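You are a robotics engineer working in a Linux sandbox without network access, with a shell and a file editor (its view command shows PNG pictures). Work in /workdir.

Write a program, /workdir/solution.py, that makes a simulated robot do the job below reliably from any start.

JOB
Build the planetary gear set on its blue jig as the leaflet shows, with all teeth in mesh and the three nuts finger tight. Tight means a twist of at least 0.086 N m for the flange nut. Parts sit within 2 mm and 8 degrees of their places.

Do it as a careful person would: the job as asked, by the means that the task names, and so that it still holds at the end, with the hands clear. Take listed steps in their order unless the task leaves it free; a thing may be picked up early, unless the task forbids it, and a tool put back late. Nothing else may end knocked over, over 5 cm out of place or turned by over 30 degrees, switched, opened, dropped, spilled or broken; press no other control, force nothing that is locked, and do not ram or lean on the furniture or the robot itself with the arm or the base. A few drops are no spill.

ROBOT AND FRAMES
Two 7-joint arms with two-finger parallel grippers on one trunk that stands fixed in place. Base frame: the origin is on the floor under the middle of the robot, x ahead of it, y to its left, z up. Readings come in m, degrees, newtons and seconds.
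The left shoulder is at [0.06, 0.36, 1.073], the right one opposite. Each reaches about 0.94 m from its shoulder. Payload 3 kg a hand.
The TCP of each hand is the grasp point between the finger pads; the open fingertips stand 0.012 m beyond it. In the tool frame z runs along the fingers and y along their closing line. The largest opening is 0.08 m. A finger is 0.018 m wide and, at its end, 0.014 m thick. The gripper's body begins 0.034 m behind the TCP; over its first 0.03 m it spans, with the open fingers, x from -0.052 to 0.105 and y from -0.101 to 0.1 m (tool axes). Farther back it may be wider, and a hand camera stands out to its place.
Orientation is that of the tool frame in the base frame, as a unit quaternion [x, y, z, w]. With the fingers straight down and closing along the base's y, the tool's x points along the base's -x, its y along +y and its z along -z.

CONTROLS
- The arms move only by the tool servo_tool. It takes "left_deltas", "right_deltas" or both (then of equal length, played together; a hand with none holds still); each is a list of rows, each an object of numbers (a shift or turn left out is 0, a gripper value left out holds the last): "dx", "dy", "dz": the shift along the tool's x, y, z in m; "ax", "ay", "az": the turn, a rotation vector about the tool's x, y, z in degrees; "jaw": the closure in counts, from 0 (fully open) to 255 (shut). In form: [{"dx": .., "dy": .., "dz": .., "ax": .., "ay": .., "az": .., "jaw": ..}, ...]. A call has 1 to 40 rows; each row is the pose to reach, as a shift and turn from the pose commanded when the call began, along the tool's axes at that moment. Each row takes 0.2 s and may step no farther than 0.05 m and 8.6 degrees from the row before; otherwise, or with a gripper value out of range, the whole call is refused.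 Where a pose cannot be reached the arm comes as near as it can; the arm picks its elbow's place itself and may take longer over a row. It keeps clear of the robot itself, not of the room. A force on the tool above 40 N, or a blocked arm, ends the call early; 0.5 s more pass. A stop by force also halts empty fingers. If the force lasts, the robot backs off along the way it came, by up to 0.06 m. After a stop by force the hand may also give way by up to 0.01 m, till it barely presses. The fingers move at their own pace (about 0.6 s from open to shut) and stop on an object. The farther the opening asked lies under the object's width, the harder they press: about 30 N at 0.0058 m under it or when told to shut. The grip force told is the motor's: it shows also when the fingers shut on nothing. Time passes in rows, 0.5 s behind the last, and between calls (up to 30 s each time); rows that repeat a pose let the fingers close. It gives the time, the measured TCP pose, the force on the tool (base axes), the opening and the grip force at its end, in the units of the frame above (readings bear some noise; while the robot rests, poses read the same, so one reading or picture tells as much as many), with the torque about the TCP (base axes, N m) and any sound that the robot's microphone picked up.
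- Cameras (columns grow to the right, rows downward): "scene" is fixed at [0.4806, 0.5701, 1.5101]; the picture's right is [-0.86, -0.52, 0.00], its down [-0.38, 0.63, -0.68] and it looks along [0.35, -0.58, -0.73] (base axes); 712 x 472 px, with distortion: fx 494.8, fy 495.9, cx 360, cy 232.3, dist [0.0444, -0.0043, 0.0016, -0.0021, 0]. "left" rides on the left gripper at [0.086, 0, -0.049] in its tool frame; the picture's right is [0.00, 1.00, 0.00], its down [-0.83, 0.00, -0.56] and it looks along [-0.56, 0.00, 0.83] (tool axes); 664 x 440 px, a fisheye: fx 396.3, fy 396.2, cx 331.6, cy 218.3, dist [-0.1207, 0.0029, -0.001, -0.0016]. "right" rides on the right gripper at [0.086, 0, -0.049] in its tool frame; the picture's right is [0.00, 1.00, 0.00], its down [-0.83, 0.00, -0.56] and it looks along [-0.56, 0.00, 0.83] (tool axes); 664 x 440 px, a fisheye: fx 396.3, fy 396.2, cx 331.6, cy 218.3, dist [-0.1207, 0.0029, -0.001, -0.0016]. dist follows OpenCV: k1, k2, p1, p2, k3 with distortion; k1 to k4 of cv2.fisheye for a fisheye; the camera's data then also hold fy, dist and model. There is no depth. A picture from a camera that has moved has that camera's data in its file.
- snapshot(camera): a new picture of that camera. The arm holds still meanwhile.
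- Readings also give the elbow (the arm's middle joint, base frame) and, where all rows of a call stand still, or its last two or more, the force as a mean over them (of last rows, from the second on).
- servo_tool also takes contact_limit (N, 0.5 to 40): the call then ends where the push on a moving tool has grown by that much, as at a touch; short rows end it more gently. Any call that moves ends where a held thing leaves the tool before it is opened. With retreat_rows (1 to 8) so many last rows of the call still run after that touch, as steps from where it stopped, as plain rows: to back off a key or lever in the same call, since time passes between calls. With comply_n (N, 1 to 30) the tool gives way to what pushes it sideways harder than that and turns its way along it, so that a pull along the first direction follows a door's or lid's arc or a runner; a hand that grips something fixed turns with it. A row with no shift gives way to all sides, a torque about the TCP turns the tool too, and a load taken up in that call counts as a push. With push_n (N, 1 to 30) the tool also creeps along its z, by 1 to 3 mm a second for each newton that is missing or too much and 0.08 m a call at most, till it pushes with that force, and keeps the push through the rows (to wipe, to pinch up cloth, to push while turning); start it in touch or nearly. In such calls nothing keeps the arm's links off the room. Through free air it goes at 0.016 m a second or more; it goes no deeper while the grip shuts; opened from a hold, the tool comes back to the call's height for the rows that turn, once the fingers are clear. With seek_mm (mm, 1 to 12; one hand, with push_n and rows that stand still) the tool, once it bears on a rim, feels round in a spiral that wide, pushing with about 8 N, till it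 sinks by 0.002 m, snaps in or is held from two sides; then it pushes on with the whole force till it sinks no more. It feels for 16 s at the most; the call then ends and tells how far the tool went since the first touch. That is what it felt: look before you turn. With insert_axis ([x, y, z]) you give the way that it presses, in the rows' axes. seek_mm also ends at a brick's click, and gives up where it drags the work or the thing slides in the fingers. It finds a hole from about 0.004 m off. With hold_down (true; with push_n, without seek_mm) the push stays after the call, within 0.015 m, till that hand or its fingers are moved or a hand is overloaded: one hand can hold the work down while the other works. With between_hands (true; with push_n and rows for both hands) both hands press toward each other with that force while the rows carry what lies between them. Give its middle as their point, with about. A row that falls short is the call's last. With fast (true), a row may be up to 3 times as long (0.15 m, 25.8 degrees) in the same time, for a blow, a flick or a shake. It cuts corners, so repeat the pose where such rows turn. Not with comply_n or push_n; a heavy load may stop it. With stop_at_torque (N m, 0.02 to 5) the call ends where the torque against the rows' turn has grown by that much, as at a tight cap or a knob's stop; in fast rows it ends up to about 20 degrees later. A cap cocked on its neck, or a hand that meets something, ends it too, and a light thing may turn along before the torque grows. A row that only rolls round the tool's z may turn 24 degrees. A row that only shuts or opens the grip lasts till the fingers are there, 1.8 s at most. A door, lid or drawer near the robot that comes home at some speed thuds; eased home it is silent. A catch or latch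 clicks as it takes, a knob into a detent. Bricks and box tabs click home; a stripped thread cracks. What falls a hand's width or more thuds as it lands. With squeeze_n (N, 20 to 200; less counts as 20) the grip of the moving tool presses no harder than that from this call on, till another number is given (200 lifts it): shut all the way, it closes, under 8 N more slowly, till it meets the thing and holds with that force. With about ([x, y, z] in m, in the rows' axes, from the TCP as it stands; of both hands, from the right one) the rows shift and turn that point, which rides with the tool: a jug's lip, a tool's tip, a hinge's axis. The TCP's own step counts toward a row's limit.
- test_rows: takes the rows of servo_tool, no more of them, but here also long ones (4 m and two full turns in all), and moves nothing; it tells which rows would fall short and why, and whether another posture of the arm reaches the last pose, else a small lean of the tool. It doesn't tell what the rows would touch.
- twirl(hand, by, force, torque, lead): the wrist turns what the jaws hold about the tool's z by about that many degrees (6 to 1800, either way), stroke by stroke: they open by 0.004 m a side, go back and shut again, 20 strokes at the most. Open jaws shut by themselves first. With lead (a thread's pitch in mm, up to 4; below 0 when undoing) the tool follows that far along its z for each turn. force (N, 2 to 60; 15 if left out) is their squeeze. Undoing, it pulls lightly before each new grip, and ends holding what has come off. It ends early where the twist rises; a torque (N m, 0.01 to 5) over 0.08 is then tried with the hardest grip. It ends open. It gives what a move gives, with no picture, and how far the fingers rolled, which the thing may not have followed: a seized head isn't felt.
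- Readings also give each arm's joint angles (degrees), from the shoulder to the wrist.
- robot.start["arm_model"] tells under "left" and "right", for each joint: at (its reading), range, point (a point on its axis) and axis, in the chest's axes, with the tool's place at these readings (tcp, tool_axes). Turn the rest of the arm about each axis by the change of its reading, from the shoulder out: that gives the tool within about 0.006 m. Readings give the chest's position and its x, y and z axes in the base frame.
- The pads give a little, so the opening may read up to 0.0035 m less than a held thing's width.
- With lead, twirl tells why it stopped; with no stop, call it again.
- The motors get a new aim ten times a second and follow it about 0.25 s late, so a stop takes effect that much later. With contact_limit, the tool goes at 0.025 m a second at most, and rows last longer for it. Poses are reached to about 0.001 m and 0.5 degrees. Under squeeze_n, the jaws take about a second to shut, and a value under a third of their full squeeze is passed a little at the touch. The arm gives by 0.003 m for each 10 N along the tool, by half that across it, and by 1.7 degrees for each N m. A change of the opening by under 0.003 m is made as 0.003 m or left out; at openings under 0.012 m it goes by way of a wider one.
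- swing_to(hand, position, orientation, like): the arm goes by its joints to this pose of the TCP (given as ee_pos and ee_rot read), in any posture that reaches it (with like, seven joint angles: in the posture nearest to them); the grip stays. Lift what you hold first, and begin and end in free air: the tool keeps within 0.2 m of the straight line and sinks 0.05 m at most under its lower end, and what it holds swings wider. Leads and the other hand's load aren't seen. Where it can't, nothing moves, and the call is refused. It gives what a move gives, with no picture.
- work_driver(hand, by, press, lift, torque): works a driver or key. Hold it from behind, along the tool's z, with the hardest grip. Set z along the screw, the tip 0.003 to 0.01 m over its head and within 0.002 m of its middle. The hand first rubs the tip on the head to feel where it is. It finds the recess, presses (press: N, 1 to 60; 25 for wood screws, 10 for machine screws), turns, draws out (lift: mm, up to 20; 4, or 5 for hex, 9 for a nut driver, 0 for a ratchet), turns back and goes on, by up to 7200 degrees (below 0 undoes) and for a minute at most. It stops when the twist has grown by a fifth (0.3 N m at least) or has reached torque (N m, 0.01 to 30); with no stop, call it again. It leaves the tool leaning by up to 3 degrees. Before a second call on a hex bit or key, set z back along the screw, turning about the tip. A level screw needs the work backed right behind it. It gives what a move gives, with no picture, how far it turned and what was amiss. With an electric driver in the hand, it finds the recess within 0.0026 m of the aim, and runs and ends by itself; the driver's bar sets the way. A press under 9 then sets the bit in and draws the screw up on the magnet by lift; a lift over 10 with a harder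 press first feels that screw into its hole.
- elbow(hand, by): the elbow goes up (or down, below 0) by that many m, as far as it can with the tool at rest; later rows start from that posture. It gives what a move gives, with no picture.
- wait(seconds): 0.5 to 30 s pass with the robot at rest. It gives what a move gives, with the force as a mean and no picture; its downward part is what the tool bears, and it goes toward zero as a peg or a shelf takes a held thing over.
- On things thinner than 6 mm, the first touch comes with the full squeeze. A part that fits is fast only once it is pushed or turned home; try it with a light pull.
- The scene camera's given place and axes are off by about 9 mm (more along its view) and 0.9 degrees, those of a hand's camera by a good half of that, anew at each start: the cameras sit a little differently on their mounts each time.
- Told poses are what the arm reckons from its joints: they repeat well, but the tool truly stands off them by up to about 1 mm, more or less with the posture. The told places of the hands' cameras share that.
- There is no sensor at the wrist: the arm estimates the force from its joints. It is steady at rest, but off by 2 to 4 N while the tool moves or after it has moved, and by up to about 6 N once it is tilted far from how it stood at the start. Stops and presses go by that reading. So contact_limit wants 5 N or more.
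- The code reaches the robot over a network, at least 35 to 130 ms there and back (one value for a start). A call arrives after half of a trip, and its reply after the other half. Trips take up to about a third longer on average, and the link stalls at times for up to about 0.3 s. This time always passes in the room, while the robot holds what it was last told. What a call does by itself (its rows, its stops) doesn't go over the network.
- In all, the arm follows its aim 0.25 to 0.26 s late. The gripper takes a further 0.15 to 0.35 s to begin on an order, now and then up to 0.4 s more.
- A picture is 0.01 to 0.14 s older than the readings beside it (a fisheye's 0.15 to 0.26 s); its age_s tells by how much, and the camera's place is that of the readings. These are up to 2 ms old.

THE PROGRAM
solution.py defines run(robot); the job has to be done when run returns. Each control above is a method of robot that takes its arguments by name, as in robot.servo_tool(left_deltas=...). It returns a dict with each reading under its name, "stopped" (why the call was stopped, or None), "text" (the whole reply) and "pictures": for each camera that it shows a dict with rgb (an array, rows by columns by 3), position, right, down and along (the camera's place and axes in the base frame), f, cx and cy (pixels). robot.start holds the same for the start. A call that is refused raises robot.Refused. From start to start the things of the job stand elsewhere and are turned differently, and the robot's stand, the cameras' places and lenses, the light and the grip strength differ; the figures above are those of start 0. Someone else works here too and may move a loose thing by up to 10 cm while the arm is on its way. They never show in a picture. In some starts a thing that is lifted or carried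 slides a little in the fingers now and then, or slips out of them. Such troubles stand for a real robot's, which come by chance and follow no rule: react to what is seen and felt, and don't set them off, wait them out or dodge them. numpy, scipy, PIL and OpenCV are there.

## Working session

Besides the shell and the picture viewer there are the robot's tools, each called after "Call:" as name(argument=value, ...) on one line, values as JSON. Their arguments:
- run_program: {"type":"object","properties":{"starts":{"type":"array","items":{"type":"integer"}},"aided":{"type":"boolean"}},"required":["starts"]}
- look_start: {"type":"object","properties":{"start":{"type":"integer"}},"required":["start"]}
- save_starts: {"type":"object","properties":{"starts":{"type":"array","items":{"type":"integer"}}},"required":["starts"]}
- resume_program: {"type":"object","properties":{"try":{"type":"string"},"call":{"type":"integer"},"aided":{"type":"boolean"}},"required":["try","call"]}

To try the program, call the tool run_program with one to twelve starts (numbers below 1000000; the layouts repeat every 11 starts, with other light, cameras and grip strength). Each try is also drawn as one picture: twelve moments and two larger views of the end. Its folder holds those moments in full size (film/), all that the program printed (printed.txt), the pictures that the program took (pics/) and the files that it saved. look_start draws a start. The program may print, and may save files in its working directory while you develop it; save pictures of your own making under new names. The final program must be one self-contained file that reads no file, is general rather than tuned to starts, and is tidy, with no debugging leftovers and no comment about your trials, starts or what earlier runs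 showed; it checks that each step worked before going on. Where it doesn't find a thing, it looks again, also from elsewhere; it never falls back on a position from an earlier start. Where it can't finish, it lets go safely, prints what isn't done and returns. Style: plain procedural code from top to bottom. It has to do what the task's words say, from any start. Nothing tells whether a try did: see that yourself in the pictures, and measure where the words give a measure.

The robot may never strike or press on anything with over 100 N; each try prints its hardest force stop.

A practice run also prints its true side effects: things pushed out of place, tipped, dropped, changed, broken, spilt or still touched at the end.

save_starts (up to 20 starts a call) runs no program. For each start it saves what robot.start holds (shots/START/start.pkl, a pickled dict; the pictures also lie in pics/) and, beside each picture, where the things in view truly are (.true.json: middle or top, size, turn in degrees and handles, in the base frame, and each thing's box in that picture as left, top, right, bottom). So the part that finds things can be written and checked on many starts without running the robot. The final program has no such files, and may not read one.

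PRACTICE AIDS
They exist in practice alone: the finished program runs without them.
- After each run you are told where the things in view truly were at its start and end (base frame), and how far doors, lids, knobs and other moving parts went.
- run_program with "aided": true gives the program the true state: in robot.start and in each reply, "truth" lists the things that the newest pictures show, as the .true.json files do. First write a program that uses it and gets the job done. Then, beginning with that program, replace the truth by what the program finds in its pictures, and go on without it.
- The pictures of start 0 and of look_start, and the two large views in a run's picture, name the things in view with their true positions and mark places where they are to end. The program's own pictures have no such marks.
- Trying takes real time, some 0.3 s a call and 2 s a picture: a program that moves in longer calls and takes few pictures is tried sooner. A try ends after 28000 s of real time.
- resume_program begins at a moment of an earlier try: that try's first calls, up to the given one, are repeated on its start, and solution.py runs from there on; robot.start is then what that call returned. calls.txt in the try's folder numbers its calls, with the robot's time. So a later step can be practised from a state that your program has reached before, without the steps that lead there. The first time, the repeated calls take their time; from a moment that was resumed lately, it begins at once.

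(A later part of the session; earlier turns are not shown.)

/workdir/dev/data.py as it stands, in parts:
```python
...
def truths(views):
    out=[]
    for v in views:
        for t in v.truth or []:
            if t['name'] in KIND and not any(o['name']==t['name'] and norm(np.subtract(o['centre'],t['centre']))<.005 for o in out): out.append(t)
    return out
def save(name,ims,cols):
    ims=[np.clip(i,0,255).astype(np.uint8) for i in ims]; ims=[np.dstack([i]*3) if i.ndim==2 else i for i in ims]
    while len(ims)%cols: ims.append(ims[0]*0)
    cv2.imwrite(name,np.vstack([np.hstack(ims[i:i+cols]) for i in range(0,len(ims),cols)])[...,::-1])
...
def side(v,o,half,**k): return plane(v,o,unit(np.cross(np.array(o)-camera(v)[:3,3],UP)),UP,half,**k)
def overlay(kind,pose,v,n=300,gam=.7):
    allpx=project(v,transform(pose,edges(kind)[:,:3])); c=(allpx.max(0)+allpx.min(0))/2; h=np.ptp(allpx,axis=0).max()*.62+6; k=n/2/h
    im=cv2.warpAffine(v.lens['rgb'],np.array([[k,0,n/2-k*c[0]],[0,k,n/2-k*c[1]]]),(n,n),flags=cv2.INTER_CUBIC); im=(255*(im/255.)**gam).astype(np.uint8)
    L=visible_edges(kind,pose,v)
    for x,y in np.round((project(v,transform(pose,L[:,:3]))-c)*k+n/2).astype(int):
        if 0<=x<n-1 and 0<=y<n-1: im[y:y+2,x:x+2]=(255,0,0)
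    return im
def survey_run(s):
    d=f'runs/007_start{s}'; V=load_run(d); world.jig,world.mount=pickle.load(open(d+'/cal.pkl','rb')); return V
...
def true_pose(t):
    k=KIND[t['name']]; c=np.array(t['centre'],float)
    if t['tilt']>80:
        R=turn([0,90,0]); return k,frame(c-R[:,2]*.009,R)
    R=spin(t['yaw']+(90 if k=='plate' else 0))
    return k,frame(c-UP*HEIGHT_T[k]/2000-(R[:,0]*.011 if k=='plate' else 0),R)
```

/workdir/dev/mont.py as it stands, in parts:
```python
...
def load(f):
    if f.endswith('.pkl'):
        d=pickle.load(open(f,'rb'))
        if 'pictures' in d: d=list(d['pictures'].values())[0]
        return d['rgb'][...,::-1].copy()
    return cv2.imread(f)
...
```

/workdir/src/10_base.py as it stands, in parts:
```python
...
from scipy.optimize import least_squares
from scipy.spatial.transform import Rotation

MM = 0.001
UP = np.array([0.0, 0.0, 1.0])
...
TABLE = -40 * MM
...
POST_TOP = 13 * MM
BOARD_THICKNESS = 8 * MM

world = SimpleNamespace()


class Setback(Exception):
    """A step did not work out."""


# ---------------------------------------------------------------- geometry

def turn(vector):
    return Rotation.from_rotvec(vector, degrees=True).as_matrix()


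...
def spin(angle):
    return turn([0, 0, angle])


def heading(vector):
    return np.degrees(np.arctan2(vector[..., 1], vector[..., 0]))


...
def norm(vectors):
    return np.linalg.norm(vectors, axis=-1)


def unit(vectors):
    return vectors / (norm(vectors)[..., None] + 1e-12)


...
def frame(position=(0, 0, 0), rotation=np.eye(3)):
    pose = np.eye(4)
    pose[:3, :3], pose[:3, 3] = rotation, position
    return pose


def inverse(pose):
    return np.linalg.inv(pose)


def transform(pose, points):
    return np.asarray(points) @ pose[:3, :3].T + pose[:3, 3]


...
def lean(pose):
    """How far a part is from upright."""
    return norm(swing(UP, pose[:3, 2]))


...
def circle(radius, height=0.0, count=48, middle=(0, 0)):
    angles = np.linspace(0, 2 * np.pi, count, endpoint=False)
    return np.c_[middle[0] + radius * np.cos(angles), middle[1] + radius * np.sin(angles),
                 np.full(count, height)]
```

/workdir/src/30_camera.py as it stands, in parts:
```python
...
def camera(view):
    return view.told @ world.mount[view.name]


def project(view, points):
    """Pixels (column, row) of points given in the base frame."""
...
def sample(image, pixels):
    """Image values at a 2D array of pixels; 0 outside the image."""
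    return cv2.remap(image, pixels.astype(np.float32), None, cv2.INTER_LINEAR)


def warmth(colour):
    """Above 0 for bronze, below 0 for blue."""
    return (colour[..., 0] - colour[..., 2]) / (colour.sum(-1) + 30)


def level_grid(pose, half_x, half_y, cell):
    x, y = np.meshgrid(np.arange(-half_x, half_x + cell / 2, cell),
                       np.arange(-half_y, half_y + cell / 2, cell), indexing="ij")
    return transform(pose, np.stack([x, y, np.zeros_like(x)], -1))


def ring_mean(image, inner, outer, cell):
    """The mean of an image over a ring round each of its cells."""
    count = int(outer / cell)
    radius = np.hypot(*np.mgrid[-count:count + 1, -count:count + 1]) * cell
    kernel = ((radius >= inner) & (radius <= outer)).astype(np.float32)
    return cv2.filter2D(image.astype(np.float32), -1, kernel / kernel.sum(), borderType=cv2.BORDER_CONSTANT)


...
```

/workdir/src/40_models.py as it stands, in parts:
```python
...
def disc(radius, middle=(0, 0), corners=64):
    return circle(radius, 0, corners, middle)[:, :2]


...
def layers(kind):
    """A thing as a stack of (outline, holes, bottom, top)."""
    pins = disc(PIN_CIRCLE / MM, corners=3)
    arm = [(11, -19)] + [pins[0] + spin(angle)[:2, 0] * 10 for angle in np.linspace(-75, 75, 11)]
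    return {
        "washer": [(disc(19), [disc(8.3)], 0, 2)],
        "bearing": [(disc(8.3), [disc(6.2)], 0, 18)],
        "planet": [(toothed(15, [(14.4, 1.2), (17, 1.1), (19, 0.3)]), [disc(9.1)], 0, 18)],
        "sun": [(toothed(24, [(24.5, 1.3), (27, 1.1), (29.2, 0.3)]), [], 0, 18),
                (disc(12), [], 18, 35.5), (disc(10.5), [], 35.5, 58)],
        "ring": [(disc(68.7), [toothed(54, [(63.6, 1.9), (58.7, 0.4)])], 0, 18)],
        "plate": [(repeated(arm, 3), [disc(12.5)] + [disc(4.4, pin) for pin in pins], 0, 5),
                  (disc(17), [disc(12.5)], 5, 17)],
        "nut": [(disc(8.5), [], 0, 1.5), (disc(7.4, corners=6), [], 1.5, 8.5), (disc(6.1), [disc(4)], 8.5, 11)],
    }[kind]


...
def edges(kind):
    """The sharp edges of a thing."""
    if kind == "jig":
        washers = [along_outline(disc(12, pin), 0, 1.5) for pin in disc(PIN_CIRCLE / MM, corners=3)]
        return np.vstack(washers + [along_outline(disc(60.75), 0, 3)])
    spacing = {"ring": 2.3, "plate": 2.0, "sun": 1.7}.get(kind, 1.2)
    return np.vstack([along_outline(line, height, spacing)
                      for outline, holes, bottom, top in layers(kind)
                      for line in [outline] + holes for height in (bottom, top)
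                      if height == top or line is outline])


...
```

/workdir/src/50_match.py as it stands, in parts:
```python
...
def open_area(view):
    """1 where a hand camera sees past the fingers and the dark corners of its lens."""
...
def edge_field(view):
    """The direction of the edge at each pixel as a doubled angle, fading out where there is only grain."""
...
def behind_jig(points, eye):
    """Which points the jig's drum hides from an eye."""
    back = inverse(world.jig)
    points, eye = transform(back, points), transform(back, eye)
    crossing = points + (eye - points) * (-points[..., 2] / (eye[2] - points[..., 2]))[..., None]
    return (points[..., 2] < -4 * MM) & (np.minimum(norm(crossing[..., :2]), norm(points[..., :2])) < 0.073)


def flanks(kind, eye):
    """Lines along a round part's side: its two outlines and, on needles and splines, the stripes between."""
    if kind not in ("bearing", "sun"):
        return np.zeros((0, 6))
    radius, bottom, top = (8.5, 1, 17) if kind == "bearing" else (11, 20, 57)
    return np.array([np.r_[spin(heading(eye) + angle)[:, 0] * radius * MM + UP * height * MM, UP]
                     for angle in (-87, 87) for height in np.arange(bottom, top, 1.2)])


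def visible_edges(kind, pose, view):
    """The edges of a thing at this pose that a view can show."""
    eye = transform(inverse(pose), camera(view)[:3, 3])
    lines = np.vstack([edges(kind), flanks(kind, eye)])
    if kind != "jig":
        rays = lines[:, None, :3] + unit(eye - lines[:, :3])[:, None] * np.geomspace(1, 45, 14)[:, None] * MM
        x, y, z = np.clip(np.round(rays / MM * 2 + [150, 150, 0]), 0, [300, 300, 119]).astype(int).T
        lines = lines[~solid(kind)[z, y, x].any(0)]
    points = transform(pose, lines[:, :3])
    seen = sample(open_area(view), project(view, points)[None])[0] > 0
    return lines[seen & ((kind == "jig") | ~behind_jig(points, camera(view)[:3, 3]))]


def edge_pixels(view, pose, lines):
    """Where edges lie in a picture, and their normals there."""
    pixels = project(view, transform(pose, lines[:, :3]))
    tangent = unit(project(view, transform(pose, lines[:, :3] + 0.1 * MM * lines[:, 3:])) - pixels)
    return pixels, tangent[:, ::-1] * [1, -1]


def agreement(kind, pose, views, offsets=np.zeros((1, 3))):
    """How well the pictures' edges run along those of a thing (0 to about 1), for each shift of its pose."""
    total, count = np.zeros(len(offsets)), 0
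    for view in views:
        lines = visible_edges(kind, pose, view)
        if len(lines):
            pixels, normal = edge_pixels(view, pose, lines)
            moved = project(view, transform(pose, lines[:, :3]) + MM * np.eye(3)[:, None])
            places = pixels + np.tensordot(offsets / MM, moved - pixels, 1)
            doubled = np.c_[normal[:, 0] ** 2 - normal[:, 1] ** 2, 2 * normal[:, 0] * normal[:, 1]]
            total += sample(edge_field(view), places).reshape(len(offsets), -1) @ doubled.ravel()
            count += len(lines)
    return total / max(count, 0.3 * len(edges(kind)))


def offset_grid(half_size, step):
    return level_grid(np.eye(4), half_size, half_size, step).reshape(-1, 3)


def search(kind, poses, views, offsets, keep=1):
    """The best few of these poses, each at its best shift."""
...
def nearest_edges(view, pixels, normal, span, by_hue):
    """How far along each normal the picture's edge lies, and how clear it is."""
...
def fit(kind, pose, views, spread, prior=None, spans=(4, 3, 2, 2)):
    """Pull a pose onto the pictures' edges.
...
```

View /workdir/tmp/a.png

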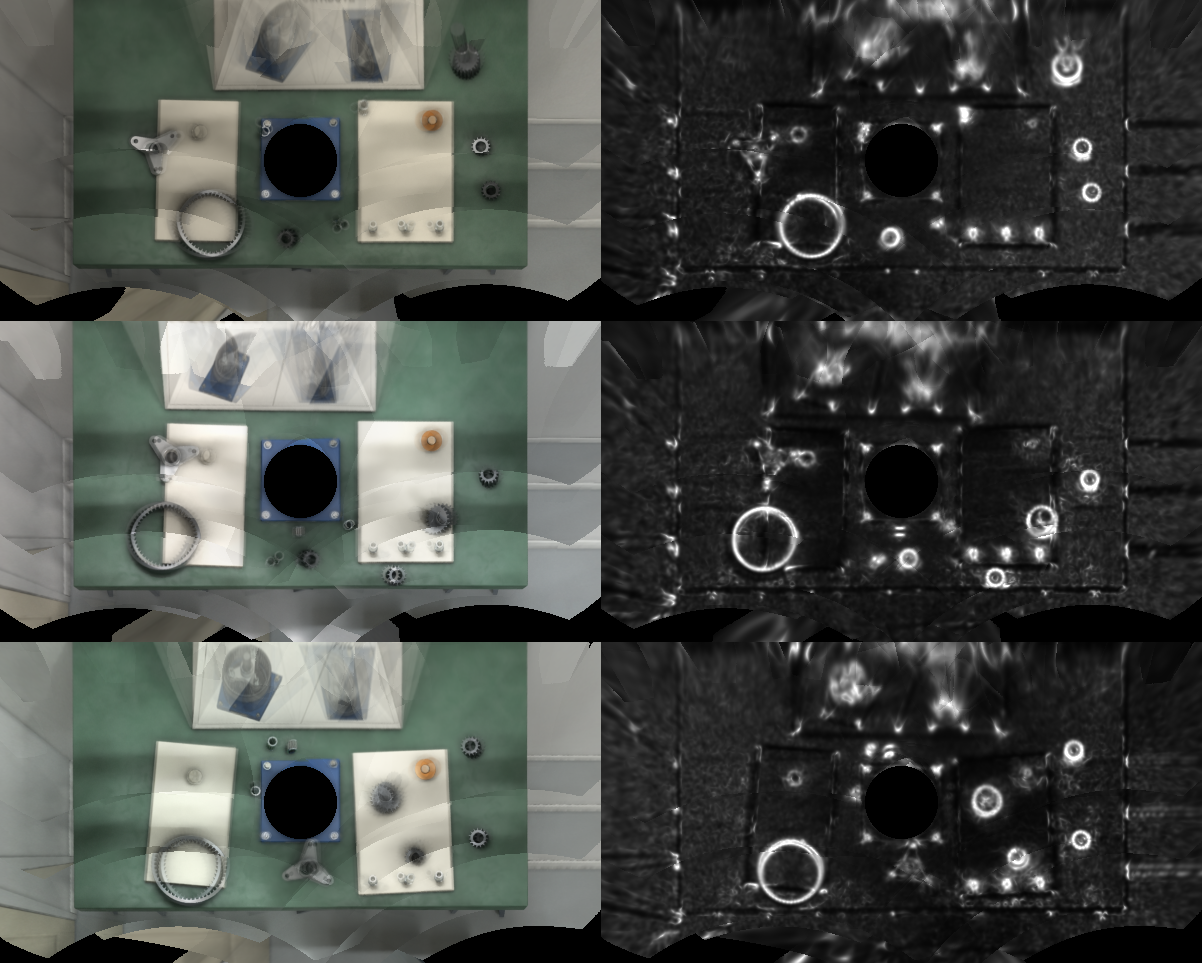

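```bash
cd /workdir; python3 - <<'EOF'
s=open('src/10_base.py').read()
s=s.replace('''BOARD_THICKNESS = 8 * MM
''','''BOARD_THICKNESS = 8 * MM

# The parts: radius, height and the turn after which they look the same.
RADIUS = {"washer": 19 * MM, "bearing": 9 * MM, "planet": 19 * MM, "sun": 29 * MM,
          "ring": 69 * MM, "plate": 54 * MM, "nut": 8.5 * MM}
HEIGHT = {"washer": 2 * MM, "bearing": 18 * MM, "planet": 18 * MM, "sun": 58 * MM,
          "ring": 18 * MM, "plate": 17 * MM, "nut": 11 * MM}
PERIOD = {"washer": 1, "bearing": 1, "planet": 360 / 15, "sun": 360 / 24,
          "ring": 360 / 54, "plate": 120, "nut": 60}
REVERSIBLE = ("washer", "bearing", "planet", "ring")
ORDER = ["washer"] + ["bearing"] * 3 + ["planet"] * 3 + ["sun", "ring", "plate"] + ["nut"] * 3
''')
open('src/10_base.py','w').write(s)
EOF
cat > src/60_find.py <<'EOF'

# ---------------------------------------------------------------- finding the parts

def map_table(views):
    """Lay the views over a grid on the table: its colour, its edges and its corners."""
    grid = level_grid(world.jig @ frame([0, 0, TABLE]), 0.32, 0.56, MAP_CELL)
    tops, total, layer = grid + UP * 18 * MM, 1e-9, 0
    for view in views:
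        field, eye = edge_field(view), camera(view)[:3, 3]
        corners = cv2.GaussianBlur(norm(field), (0, 0), 5) - norm(cv2.GaussianBlur(field, (0, 0), 5))
        low, high = project(view, grid), project(view, tops)
        area = cv2.erode(open_area(view), np.ones((15, 15)))
        weight = sample(area, low) * sample(area, high) * ~behind_jig(grid, eye) * unit(eye - grid)[..., 2] ** 10
        cues = np.dstack([corners, view.strength, warmth(view.colour) > 0.18]).astype(np.float32)
        layer = layer + weight[..., None] * np.dstack([sample(view.colour, low), sample(cues, high)])
        total = total + weight[..., None]
    red, green, blue, corners, outlines, bronze = np.moveaxis(layer / total, -1, 0)
    bare = ndimage.binary_opening((green - red) / (red + green + blue + 1) > 0.04, iterations=2)
    hull = cv2.convexHull(np.argwhere(bare)[:, ::-1].astype(np.int32))
    inside = cv2.fillConvexPoly(np.zeros(bare.shape, np.uint8), hull, 1) > 0
    return SimpleNamespace(grid=grid, local=transform(inverse(world.jig), grid), bare=bare, inside=inside,
                           corners=corners, outlines=outlines, bronze=bronze)


def find_furnishing(table):
    """Mark the boards on the map, and the leaflet that leans away behind the jig."""
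    ahead, across = table.local[..., 0], table.local[..., 1]
    covered = ndimage.grey_opening(table.inside & ~table.bare, size=(45, 45))
    foot = ahead[covered & (ahead > 0.11) & (abs(across) < 0.05)].min(initial=0.32)
    row = covered & (abs(ahead - foot - 0.015) < MAP_CELL)
    patches, _ = ndimage.label(row)
    width = across[row & (patches == patches[abs(across) < MAP_CELL].max())]
    table.leaflet = (foot, width.min(initial=0), width.max(initial=0))
    table.inside &= (ahead < foot) | (across < table.leaflet[1]) | (across > table.leaflet[2])
    table.boards = covered & table.inside


def best_views(views, kind, point, count=3):
    """The views that show a place best: whole, from near by and from above."""
    rim = point + circle(RADIUS[kind], count=12)

    def merit(view):
        eye = camera(view)[:3, 3]
        seen = sample(open_area(view), project(view, rim)[None])[0] * ~behind_jig(rim, eye)
        return seen.mean() ** 2 * unit(eye - point)[2] ** 2 / norm(eye - point)

    return sorted(views, key=merit, reverse=True)[:count]


def middle_of(kind, pose):
    return transform(pose, UP * HEIGHT[kind] / 2)


def phases(kind):
    return np.arange(0, PERIOD[kind], np.degrees(2.7 * MM / RADIUS[kind]))


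def standing_poses(kind, spot):
    """A part upright on the table, on a board or on a peg."""
    return [frame(spot + UP * height * MM, spin(angle)) for height in (0, 9, 18) for angle in phases(kind)]


def lying_poses(kind, spot):
    """A part on its side."""
    rotations = [spin(angle) @ turn([0, 90, 0]) for angle in range(0, 180, 15)]
    return [frame(spot + UP * (height * MM + RADIUS[kind]) - rotation[:, 2] * HEIGHT[kind] / 2, rotation)
            for height in (0, 9) for rotation in rotations]


def propped_poses(kind, pose):
    """A part with one side up on a board."""
    angle = np.degrees(np.arcsin(0.7 * BOARD_THICKNESS / RADIUS[kind]))
    pivot = min(HEIGHT[kind], 18 * MM)
    top = np.r_[pose[:2, 3], world.jig[2, 3] + TABLE + 0.7 * BOARD_THICKNESS + pivot]
    return [frame(top, turn(axis) @ pose[:3, :3]) @ frame(-UP * pivot) for axis in circle(angle, count=8)]


def match(kind, spot, views):
    """The likeliest pose of a part near a spot on the table, and its score."""
    views = best_views(views, kind, spot + UP * 15 * MM)
    poses = standing_poses(kind, spot) + (lying_poses(kind, spot) if kind == "bearing" else [])
    found = search(kind, poses, views, offset_grid(12 * MM, 1.2 * MM), keep=3)
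    if RADIUS[kind] > 15 * MM:
        propped = [other for _, pose in found for other in propped_poses(kind, pose)]
        found += search(kind, propped, views, offset_grid(6 * MM, 1.2 * MM), keep=2)
    fits = [fit(kind, pose, views, [3, 3, 3, 3, 3, 10], spans=(5, 3, 2, 2)) for _, pose in found]
    return max(fits, key=lambda entry: entry[0])


def find_parts(kinds, views, table):
    """The poses of loose parts of these kinds, the large ones first so that they claim their room."""
    cues = {"ring": (table.corners, 58, 68), "sun": (table.corners, 18, 29), "planet": (table.corners, 10, 19),
            "plate": (table.outlines, 0, 24), "washer": (table.bronze, 9, 19),
            "nut": (table.corners, 0, 9), "bearing": (table.corners, 0, 10)}
    free = table.inside & (norm(table.local[..., :2]) > 0.076) & (norm(abs(table.local[..., :2]) - 0.069) > 9 * MM)
    parts = []
    for kind in [kind for kind in cues if kind in kinds]:
        cue, inner, outer = cues[kind]
        promise = ring_mean(cue * free, inner * MM, outer * MM, MAP_CELL)
        matches = []
        for _ in range(kinds.count(kind) + (12 if RADIUS[kind] < 10 * MM else 3)):
            spot = table.grid.reshape(-1, 3)[promise.argmax()]
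            promise[norm(table.grid - spot) < 16 * MM] = 0
            matches.append(match(kind, spot, views))
        for score, pose in sorted(matches, key=lambda entry: -entry[0]):
            distance = norm((table.grid - middle_of(kind, pose))[..., :2])
            wanted = kinds.count(kind) > sum(part.kind == kind for part in parts)
            dbg.append((kind, score, pose, free.flat[distance.argmin()]))
            if wanted and score > 0.2 and free.flat[distance.argmin()]:
                parts.append(SimpleNamespace(kind=kind, pose=pose, score=score))
                free &= cKDTree(transform(pose, edges(kind)[:, :3])[:, :2]).query(
                    table.grid[..., :2], distance_upper_bound=0.02)[0] > 6 * MM
                free &= (distance > min(RADIUS[kind], 0.03)) | (kind == "ring")
    return parts

EOF
sed -i 's/^from scipy.spatial.transform import Rotation/from scipy.spatial import cKDTree\nfrom scipy.spatial.transform import Rotation/; s/^BOARD_THICKNESS = 8 \* MM/BOARD_THICKNESS = 8 * MM\nMAP_CELL = 2 * MM/' src/10_base.py
cat > tmp/det.py <<'EOF'
exec(open('dev/data.py').read())
for s in map(int,sys.argv[1:]):
    V=survey_run(s); t=time.time(); dbg=[]
    T=map_table(V); find_furnishing(T); parts=find_parts(ORDER,V,T)
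    tr=[true_pose(x)+(x['tilt'],) for x in truths(V)]
    print('start',s,'%.0fs'%(time.time()-t),np.array(T.leaflet)*1000)
    for k in dict.fromkeys(ORDER):
        good=[];bad=[0]
        for kk,P,tl in tr:
            if kk!=k: continue
            c=[(sc,p) for k2,sc,p,fr in dbg if k2==k and norm(middle_of(k,p)-middle_of(k,P))<.008]
            if c:
                sc,p=c[0]; e=norm(middle_of(k,p)-middle_of(k,P))*1000
                good.append('%.2f'%sc+(' (e%.0f)'%e if e>3 else '')+(' (tilt %.0f/%d)'%(lean(p),tl) if abs(lean(p)-tl)>3 else ''))
            else: good.append('MISS')
        bad+=[sc for k2,sc,p,fr in dbg if k2==k and fr and not any(kk==k and norm(middle_of(k,p)-middle_of(k,P))<.008 for kk,P,_ in tr)]
        print('  ',k,*good,'x%.2f;'%max(bad),end='')
    print()
    pickle.dump((T,parts),open(f'runs/007_start{s}/det.pkl','wb'))
EOF
export OMP_NUM_THREADS=1 OPENBLAS_NUM_THREADS=1; (python3 tmp/det.py 11 12 13 14 15 16 > tmp/o1 2>&1 & python3 tmp/det.py 17 18 19 20 21 > tmp/o2 2>&1; wait); cat tmp/o1 tmp/o2
```

```text
start 11 17s [ 142. -214.   66.]
   washer 1.15 x0.00;   bearing 0.77 MISS 0.69 x0.59;   planet 0.47 0.45 0.56 x0.20;   sun 0.61 x0.13;   ring 0.66 x0.06;   plate 0.94 x0.29;   nut 0.59 0.52 0.57 x0.66;
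start 12 17s [ 140. -248.   42.]
   washer 1.11 x0.00;   bearing 0.66 MISS 0.75 (tilt 3/0) x0.48;   planet 0.49 0.55 0.68 x0.31;   sun 0.42 x0.00;   ring 0.73 x0.00;   plate 0.90 x0.00;   nut 0.56 0.60 0.51 x0.60;
start 13 17s [ 142. -212.   56.]
   washer 1.10 x0.00;   bearing 0.66 MISS MISS x0.52;   planet 0.54 0.49 0.44 x0.23;   sun 0.42 x0.13;   ring 0.76 x0.00;   plate 0.80 x0.23;   nut 0.51 0.47 0.51 (tilt 5/0) x0.55;
start 14 18s [144. -66.  36.]
   washer 1.07 x0.00;   bearing 0.64 0.49 0.65 x0.55;   planet 0.49 0.52 0.50 x0.23;   sun 0.49 x0.10;   ring 0.59 x0.00;   plate 0.91 x0.25;   nut 0.45 0.58 0.52 x0.35;
start 15 17s [ 142. -214.   66.]
   washer 1.10 x0.00;   bearing 0.78 MISS 0.73 x0.61;   planet 0.52 0.42 0.45 x0.23;   sun 0.38 x0.14;   ring 0.75 x0.08;   plate 0.92 x0.00;   nut 0.57 0.56 0.51 x0.64;
start 16 11s [140. -50. 128.]
   washer 1.14 x0.00;   bearing 0.76 0.65 MISS x0.48;   planet 0.63 0.49 0.56 x0.13;   sun 0.52 x0.09;   ring 0.63 x0.09;   plate 0.94 x0.24;   nut 0.59 0.59 0.56 x0.68;
start 17 17s [ 142. -108.   82.]
   washer 1.10 x0.00;   bearing 0.50 MISS MISS x0.57;   planet 0.62 0.54 0.40 x0.20;   sun 0.45 x0.12;   ring 0.58 x0.00;   plate MISS x0.46;   nut 0.50 0.42 0.46 x0.57;
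start 18 19s [ 142. -202.   72.]
   washer 1.13 x0.00;   bearing 0.78 MISS 0.67 x0.59;   planet 0.58 0.57 0.43 x0.12;   sun 0.45 x0.00;   ring 0.76 x0.00;   plate MISS x0.28;   nut 0.61 0.63 MISS x0.52;
start 19 18s [ 142. -216.   58.]
   washer 1.10 x0.00;   bearing 0.66 0.62 0.69 x0.53;   planet 0.53 0.60 0.41 x0.27;   sun 0.48 x0.11;   ring 0.67 x0.00;   plate 0.89 x0.24;   nut 0.55 0.62 0.53 x0.46;
start 20 17s [ 148. -100.   56.]
   washer 1.14 x0.00;   bearing MISS 0.74 (tilt 4/0) 0.52 x0.56;   planet 0.37 0.37 0.38 x0.21;   sun 0.40 x0.13;   ring 0.72 x0.00;   plate MISS x0.25;   nut 0.57 0.55 (tilt 4/0) MISS x0.40;
start 21 16s [ 142. -212.   62.]
   washer 1.16 x0.00;   bearing 0.63 MISS 0.73 x0.57;   planet 0.64 0.62 0.42 x0.18;   sun 0.42 x0.14;   ring 0.63 x0.00;   plate 0.89 x0.26;   nut 0.51 0.53 0.59 (tilt 3/0) x0.52;
```

```bash
cd /workdir; cat > tmp/t.py <<'EOF'
exec(open('dev/data.py').read())
ims=[]
for s in (12,17,20):
  V=survey_run(s); seen=[]
  for t in truths(V):
    k,P=true_pose(t)
    if k not in ('nut','bearing') or seen.count(k)>=(1 if k=='nut' else 2): continue
    seen.append(k)
    vs=best_views(V,k,P[:3,3]+UP*.01,6)
    sc,P2=search(k,[P],vs,offset_grid(.003,.0005))[0]
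    s2,P3=fit(k,P2,vs,[3,3,2,1,1,10])
    ims+=[overlay(k,P3,v,n=160) for v in vs[::2]]
save('tmp/a.png',ims,9)
T,_=pickle.load(open('runs/007_start14/det.pkl','rb'))
T2,_=pickle.load(open('runs/007_start17/det.pkl','rb'))
save('tmp/b.png',[np.dstack([t.bare,t.inside,t.boards])[::-1,::-1]*200 for t in (T,T2)],2)
EOF
python3 tmp/t.py
```

```text
(no output)
```

View /workdir/tmp/a.png

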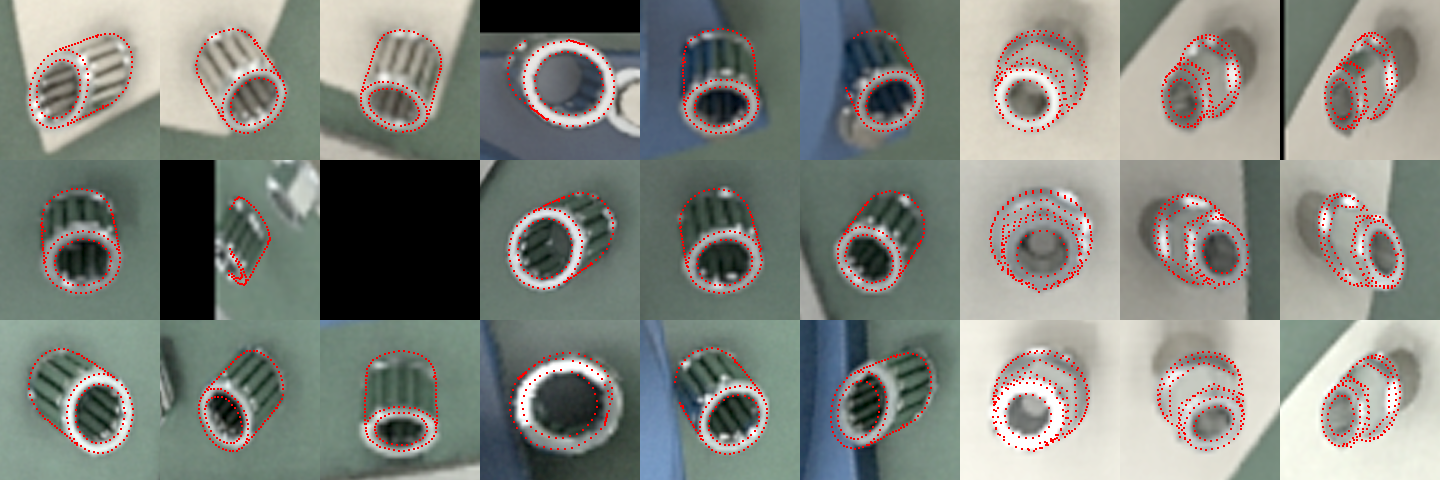

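View /workdir/tmp/b.png

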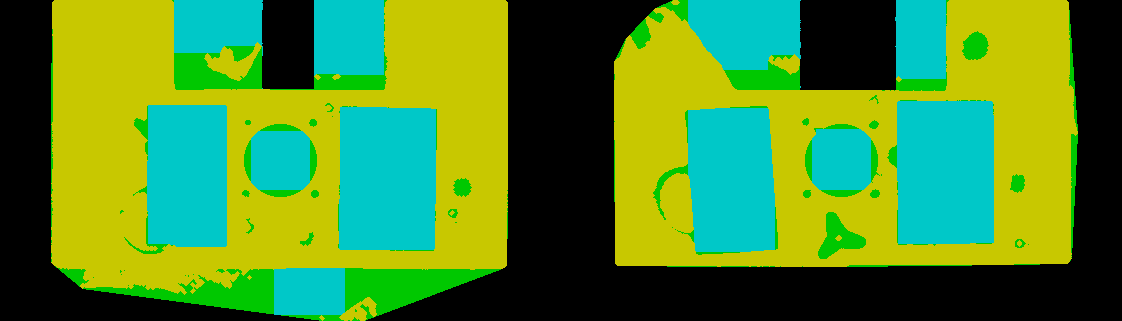

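```bash
cd /workdir; cat > tmp/t.py <<'EOF'
exec(open('dev/data.py').read())
np.set_printoptions(precision=3)
for s in range(11,22):
    G,col,busy,W,tr,J=pickle.load(open(f'tmp/map{s}.pkl','rb')); L=transform(inverse(J),G); u,v=L[...,0],L[...,1]
    g=(2*col[...,1]-col[...,0]-col[...,2])/(col.sum(-1)+1)
    out=[]
    for sd in (1,-1):
        out+=[np.percentile(g[(abs(u)<.15)&(abs(v*sd-.41)<.03)],[10,50]), np.percentile(g[(abs(u)<.1)&(abs(v*sd-.22)<.04)],[90]),np.percentile(g[(u<-.23)&(v*sd>0)&(W>1e-4)],[95])]
    print(s,*out)
EOF
python3 tmp/t.py
```

```text
11 [0.118 0.13 ] [0.023] [0.035] [0.111 0.124] [0.018] [0.028]
12 [0.125 0.136] [0.025] [0.035] [0.121 0.136] [0.026] [0.034]
13 [0.123 0.135] [0.023] [0.033] [0.118 0.132] [0.023] [0.03]
14 [0.128 0.14 ] [0.034] [0.044] [0.113 0.126] [0.021] [0.031]
15 [0.133 0.142] [0.029] [0.035] [0.125 0.135] [0.021] [0.026]
16 [0.109 0.12 ] [0.013] [0.029] [0.114 0.129] [0.017] [0.025]
17 [0.143 0.15 ] [0.029] [0.04] [0.104 0.112] [0.022] [0.016]
18 [0.122 0.134] [0.025] [0.041] [0.11  0.127] [0.02] [0.034]
19 [0.147 0.157] [0.043] [0.047] [0.127 0.138] [0.027] [0.026]
20 [0.135 0.145] [0.037] [0.048] [0.119 0.13 ] [0.021] [0.033]
21 [0.126 0.134] [0.017] [0.031] [0.101 0.128] [0.023] [0.026]
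```

```bash
cd /workdir; python3 - <<'EOF'
s=open('src/60_find.py').read()
s=s.replace("(green - red) / (red + green + blue + 1) > 0.04","(2 * green - red - blue) / (red + green + blue + 1) > 0.075")
open('src/60_find.py','w').write(s)
EOF
cat > tmp/t.py <<'EOF'
exec(open('dev/data.py').read())
D=[]
for s in range(11,22):
    V=survey_run(s); T=map_table(V); find_furnishing(T); print(np.array(T.leaflet)*1000,end='')
    D.append((T,[true_pose(x) for x in truths(V)]))
pickle.dump(D,open('tmp/maps.pkl','wb'))
EOF
python3 tmp/t.py; cat > tmp/t2.py <<'EOF'
exec(open('dev/data.py').read())
D=pickle.load(open('tmp/maps.pkl','rb'))
def ranks(kinds,f,claimed):
    out=[]
    for T,tr in D:
        free = T.inside & (norm(T.local[..., :2]) > 0.076) & (norm(abs(T.local[..., :2]) - 0.069) > 9 * MM)
        for k,P in tr:
            if k in claimed:
                d=norm((T.grid-P[:3,3])[...,:2])
                free&=(abs(d-.064)>.012) if k=='ring' else (d>min(RADIUS[k],.03)+.005)
                if k=='plate': free &= cKDTree(transform(P, edges(k)[:, :3])[:, :2]).query(T.grid[..., :2], distance_upper_bound=0.02)[0] > 6 * MM
        p=f(T,free); S=[]
        for _ in range(40):
            sp=T.grid.reshape(-1,3)[p.argmax()]; p[norm(T.grid-sp)<.016]=-1; S.append(sp)
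        for k,P in tr:
            if k in kinds:
                ok=abs(np.array(S)-middle_of(k,P))[:,:2].max(1)<.011
                out.append(ok.argmax() if ok.any() else 99)
    return sorted(map(int,out))[::-1][:11]
R=lambda im,a,b: ring_mean(im,a*MM,b*MM,MAP_CELL)
c=('ring','sun','planet')
print()
print('outl 0-24',ranks(['plate'],lambda T,f:R(T.outlines*f,0,24),c))
print('outl 10-19',ranks(['plate'],lambda T,f:R(T.outlines*f,10,19),c))
print('outl 0-40',ranks(['plate'],lambda T,f:R(T.outlines*f,0,40),c))
print('outl 10-19+0-40',ranks(['plate'],lambda T,f:R(T.outlines*f,0,40)+R(T.outlines*f,10,19),c))
print('corn 0-50 + outl',ranks(['plate'],lambda T,f:3*R(T.corners*f,0,50)+R(T.outlines*f,10,19),c))
c+=('plate','washer')
for k in ('nut','bearing'):
  print(k,'corn',ranks([k],lambda T,f:R(T.corners*f,0,10),c))
  print(k,'outl',ranks([k],lambda T,f:R(T.outlines*f,0,10),c))
  print(k,'both',ranks([k],lambda T,f:R((T.outlines+3*T.corners)*f,0,10),c))
  print(k,'dog',ranks([k],lambda T,f:R((T.outlines+3*T.corners)*f,0,10)-.5*R((T.outlines+3*T.corners)*f,14,22),c))
EOF
python3 tmp/t2.py
```

```text
[ 142. -212.  214.][ 142. -248.  174.][ 144. -212.  212.][ 142. -208.  214.][ 142. -212.  214.][ 140. -152.  272.][ 142. -208.  222.][ 144. -202.  226.][ 144. -210.  210.][ 148. -204.  216.][ 144. -212.  214.]
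outl 0-24 [26, 7, 4, 2, 2, 0, 0, 0, 0, 0, 0]
outl 10-19 [13, 4, 3, 1, 0, 0, 0, 0, 0, 0, 0]
outl 0-40 [99, 34, 16, 4, 2, 1, 1, 1, 1, 0, 0]
outl 10-19+0-40 [19, 5, 5, 0, 0, 0, 0, 0, 0, 0, 0]
corn 0-50 + outl [20, 2, 0, 0, 0, 0, 0, 0, 0, 0, 0]
nut corn [5, 4, 3, 3, 3, 3, 3, 3, 2, 2, 2]
nut outl [17, 14, 13, 13, 11, 9, 8, 7, 7, 5, 5]
nut both [5, 4, 4, 3, 3, 3, 3, 3, 3, 2, 2]
nut dog [5, 4, 3, 3, 3, 3, 3, 3, 3, 2, 2]
bearing corn [11, 6, 6, 5, 5, 5, 5, 5, 5, 5, 5]
bearing outl [22, 12, 12, 10, 9, 8, 7, 6, 5, 5, 5]
bearing both [13, 7, 6, 5, 5, 5, 5, 5, 5, 5, 5]
bearing dog [6, 5, 5, 5, 5, 5, 5, 5, 5, 5, 4]
```

```bash
cd /workdir; python3 - <<'EOF'
s=open('src/50_match.py').read()
a=s.index('def flanks'); b=s.index('def visible_edges')
s=s[:a]+'''def flanks(kind, eye, striped):
    """Lines along a round part's side: its two outlines and, if asked, the stripes of needles or splines."""
    if kind not in ("bearing", "sun"):
        return np.zeros((0, 6))
    radius, bottom, top = (8.5, 2, 17) if kind == "bearing" else (10.5, 37, 57)
    angles = np.radians(heading(eye) + np.array([-87, 87] + [-45, -22, 0, 22, 45] * striped))
    angles, heights = (axis.ravel() for axis in np.meshgrid(angles, np.arange(bottom, top, 1.5)))
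    points = np.c_[radius * np.cos(angles), radius * np.sin(angles), heights] * MM
    return np.c_[points, np.tile(UP, (len(points), 1))][:len(points) * (unit(eye)[2] < 0.94)]


'''+s[b:]
s=s.replace('def visible_edges(kind, pose, view):','def visible_edges(kind, pose, view, striped=False):').replace('flanks(kind, eye)])','flanks(kind, eye, striped)])')
s=s.replace('''        lines = visible_edges(kind, pose, view)
        if len(lines):
            pixels, normal = edge_pixels(view, pose, lines)
            moved = project''','''        lines = visible_edges(kind, pose, view, striped=True)
        if len(lines):
            pixels, normal = edge_pixels(view, pose, lines)
            moved = project''')
open('src/50_match.py','w').write(s)
EOF
cat > tmp/t2.py <<'EOF'
exec(open('dev/data.py').read())
np.set_printoptions(precision=2)
R={'nut':[],'bearing':[]}
def sharp(kind,pose,views):
    o=[]
    for v in views:
        L=visible_edges(kind,pose,v,True)
        if len(L):
            px,n=edge_pixels(v,pose,L); e,w=nearest_edges(v,px,n,2,False); o.append(w*np.exp(-e**2/2/.7**2))
    return np.concatenate(o).mean()
for s in range(11,22):
    V=survey_run(s)
    for t in truths(V):
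        k,P=true_pose(t)
        if k not in R: continue
        sp=np.r_[middle_of(k,P)[:2],.74]; row=[]
        for kk in R:
            sc,p=match(kk,sp,V); vs=best_views(V,kk,sp+UP*.015,6); sc2,p2=fit(kk,p,vs,[2,2,2,2,2,10])
            row.append([sc,sc2,sharp(kk,p2,vs)])
        R[k].append(row)
for k in R:
    A=np.array(R[k]); i=list(R).index(k)
    print(k,'own',A[:,i].min(0),np.median(A[:,i],0),'other',A[:,1-i].max(0),np.median(A[:,1-i],0),'ratio',(A[:,i]/A[:,1-i]).min(0))
EOF
python3 tmp/t2.py
```

```text
nut own [0.41 0.25 0.26] [0.55 0.45 0.34] other [0.41 0.42 0.3 ] [0.34 0.31 0.24] ratio [1.25 0.98 1.04]
bearing own [0.31 0.24 0.29] [0.53 0.53 0.39] other [0.7  0.66 0.37] [0.48 0.4  0.28] ratio [0.72 0.7  1.  ]
```

```bash
cd /workdir; cat > tmp/t2.py <<'EOF'
exec(open('dev/data.py').read())
np.set_printoptions(precision=2)
from collections import defaultdict
R=defaultdict(list)
for s in range(11,22):
    V=survey_run(s)
    for t in truths(V):
        k,P=true_pose(t)
        if t['tilt']>1: continue
        vs=best_views(V,k,middle_of(k,P),3)
        sc,p=search(k,[P@frame(rotation=spin(a)) for a in (phases(k) if k=='ring' else [0])],vs,offset_grid(.003,.0005))[0]; sc,p=fit(k,p,vs,[2,2,2,1,1,10])
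        for v in vs:
            L=visible_edges(k,p,v,True)
            if not len(L): continue
            px,n=edge_pixels(v,p,L); e,w=nearest_edges(v,px,n,2,k=='washer')
            d=np.c_[n[:,0]**2-n[:,1]**2,2*n[:,0]*n[:,1]]; a=(sample(edge_field(v),px[None])[0]*d).sum(-1)
            out=((project(v,transform(p,L[:,:3]+unit(L[:,:3]*[1,1,0])*.001))-px)*n).sum(-1)
            for l,aa,ee,ww,oo in zip(L,a,e,w,out):
                r=norm(l[:2])*1000; radial=abs(unit(l[:2])@l[3:5])>.5
                key=(k,'side') if l[5] else (k,round(l[2]*1000,1),'rad' if radial else 7 if k=='nut' and 6.3<r<7.5 else 99 if k=='plate' and r>18 else round(r))
                R[key].append((aa,ee*oo*ww,oo*oo*ww))
for k in sorted(R,key=str):
    A=np.array(R[k])
    if len(A)>150: print(*k,len(A),'%.2f dr %.2f'%(A[:,0].mean(),A[:,1].sum()/A[:,2].sum()))
EOF
python3 tmp/t2.py
```

```text
bearing side 4963 0.17 dr 0.02
bearing 0.0 8 2036 0.34 dr 0.03
bearing 18.0 6 2830 1.04 dr -0.03
bearing 18.0 8 3796 0.71 dr 0.30
nut 0.0 8 2818 0.59 dr 0.10
nut 1.5 7 2041 0.44 dr -0.02
nut 1.5 8 3180 0.49 dr 0.17
nut 11.0 4 2079 1.06 dr 0.04
nut 11.0 6 3168 0.63 dr -0.02
nut 8.5 6 1853 0.34 dr -0.18
nut 8.5 7 2794 0.28 dr -0.09
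planet 0.0 rad 3941 -0.25 dr -1.09
planet 0.0 14 1026 0.32 dr 0.26
planet 0.0 19 474 0.62 dr -0.53
planet 18.0 rad 11296 0.40 dr -0.45
planet 18.0 14 4416 0.84 dr -0.08
planet 18.0 19 764 0.19 dr -0.41
planet 18.0 9 4608 1.16 dr 0.17
plate 0.0 rad 1036 0.79 dr -0.18
plate 0.0 99 315 0.65 dr -0.28
plate 17.0 12 819 0.96 dr 0.05
plate 17.0 17 1104 0.70 dr -0.11
plate 5.0 rad 2782 1.07 dr -0.27
plate 5.0 12 402 0.24 dr 0.19
plate 5.0 17 545 0.92 dr -0.29
plate 5.0 99 952 0.97 dr -0.16
ring 0.0 69 867 0.65 dr -0.05
ring 18.0 rad 2892 0.33 dr 0.14
ring 18.0 59 216 0.02 dr 0.48
ring 18.0 64 1020 0.84 dr -0.26
ring 18.0 69 2256 1.06 dr -0.02
sun side 2253 0.43 dr 0.09
sun 0.0 rad 1135 -0.22 dr -0.66
sun 0.0 24 232 0.43 dr 0.32
sun 18.0 rad 3110 0.24 dr -0.31
sun 18.0 12 614 0.92 dr -0.18
sun 18.0 24 894 0.70 dr -0.01
sun 18.0 25 311 0.44 dr 0.02
sun 18.0 29 213 0.14 dr -0.22
sun 35.5 10 554 0.92 dr -0.01
sun 35.5 12 760 0.39 dr -0.19
sun 58.0 10 1021 0.60 dr -0.36
washer 0.0 19 1946 0.99 dr -0.37
washer 2.0 19 3267 1.23 dr -0.08
washer 2.0 8 1419 0.92 dr 0.21
```

```bash
cd /workdir; python3 - <<'EOF'
s=open('src/50_match.py').read()
a=s.index('def flanks'); b=s.index('def visible_edges')
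s=s[:a]+'''def flanks(kind, eye):
    """The two outlines of a slim, round part's side as an eye sees them."""
    if kind not in ("bearing", "sun") or unit(eye)[2] > 0.94:
        return np.zeros((0, 6))
    radius, bottom, top = (8.7, 2, 17) if kind == "bearing" else (10.5, 37, 57)
    angles, heights = np.meshgrid(np.radians(heading(eye) + np.array([-87, 87])), np.arange(bottom, top, 1.2))
    points = np.c_[radius * np.cos(angles.ravel()), radius * np.sin(angles.ravel()), heights.ravel()]
    return np.c_[points * MM, np.tile(UP, (len(points), 1))]


'''+s[b:]
s=s.replace('def visible_edges(kind, pose, view, striped=False):','def visible_edges(kind, pose, view):').replace('flanks(kind, eye, striped)])','flanks(kind, eye)])').replace(', striped=True)',')')
open('src/50_match.py','w').write(s)
s=open('src/40_models.py').read()
s=s.replace('[(disc(8.3), [disc(6.2)], 0, 18)]','[(disc(8.6), [disc(6.2)], 0, 18)]').replace('(17, 1.1), (19, 0.3)]), [disc(9.1)]','(17, 0.9), (18.6, 0.3)]), [disc(9.2)]').replace('(27, 1.1), (29.2, 0.3)','(27, 1.0), (28.9, 0.3)')
s=s.replace('if height == top or line is outline])','if height == top or line is outline and len(line) <= 64])')
open('src/40_models.py','w').write(s)
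EOF
cat > tmp/t2.py <<'EOF'
exec(open('dev/data.py').read())
np.set_printoptions(precision=2)
R={'nut':[],'bearing':[]}
def bore(kind,pose,views):
    r={'nut':4,'bearing':6.2}[kind]*MM
    pts=transform(pose,np.array([circle(r+d*MM,HEIGHT[kind]) for d in (-1.1,1.1)]))
    b=np.hstack([sample(v.colour,project(v,pts)).sum(-1) for v in views])
    return np.mean(b[1]>1.1*b[0]), np.mean((b[1]-b[0])/(b[1]+b[0]+1))
for s in range(11,22):
    V=survey_run(s)
    for t in truths(V):
        k,P=true_pose(t)
        if k not in R: continue
        sp=np.r_[middle_of(k,P)[:2],.74]; row=[]
        for kk in R:
            sc,p=match(kk,sp,V); vs=best_views(V,kk,sp+UP*.015,3); b=bore(kk,p,vs)
            row.append([sc,*b,lean(p)])
        R[k].append(row)
for k in R:
    A=np.array(R[k]); i=list(R).index(k)
    for j in range(3): print(k,j,'own',np.sort(A[:,i,j])[:7],np.median(A[:,i,j]).round(2),'other',np.sort(A[:,1-i,j])[-7:],np.median(A[:,1-i,j]).round(2))
    print(np.sort(A[:,i,0]/A[:,1-i,0])[:8])
EOF
python3 tmp/t2.py
```

```text
nut 0 own [0.41 0.45 0.46 0.5  0.5  0.51 0.51] 0.55 other [0.52 0.54 0.55 0.55 0.55 0.56 0.58] 0.49
nut 1 own [0.89 0.9  0.91 0.93 0.93 0.95 0.97] 1.0 other [0.53 0.54 0.55 0.59 0.6  0.6  0.72] 0.44
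nut 2 own [0.2  0.21 0.22 0.23 0.23 0.24 0.24] 0.26 other [0.07 0.08 0.09 0.09 0.09 0.09 0.11] 0.04
[0.95 0.96 0.96 0.96 0.98 1.01 1.02 1.04]
bearing 0 own [0.52 0.55 0.57 0.62 0.62 0.67 0.67] 0.75 other [0.55 0.56 0.56 0.66 0.66 0.69 0.7 ] 0.48
bearing 1 own [0.07 0.18 0.67 0.68 0.72 0.88 0.88] 1.0 other [0.89 0.9  0.9  0.9  0.92 0.93 0.94] 0.74
bearing 2 own [-0.07 -0.01  0.23  0.24  0.25  0.3   0.32] 0.4 other [0.32 0.35 0.37 0.37 0.39 0.42 0.43] 0.23
[1.18 1.23 1.24 1.25 1.28 1.28 1.36 1.39]
```

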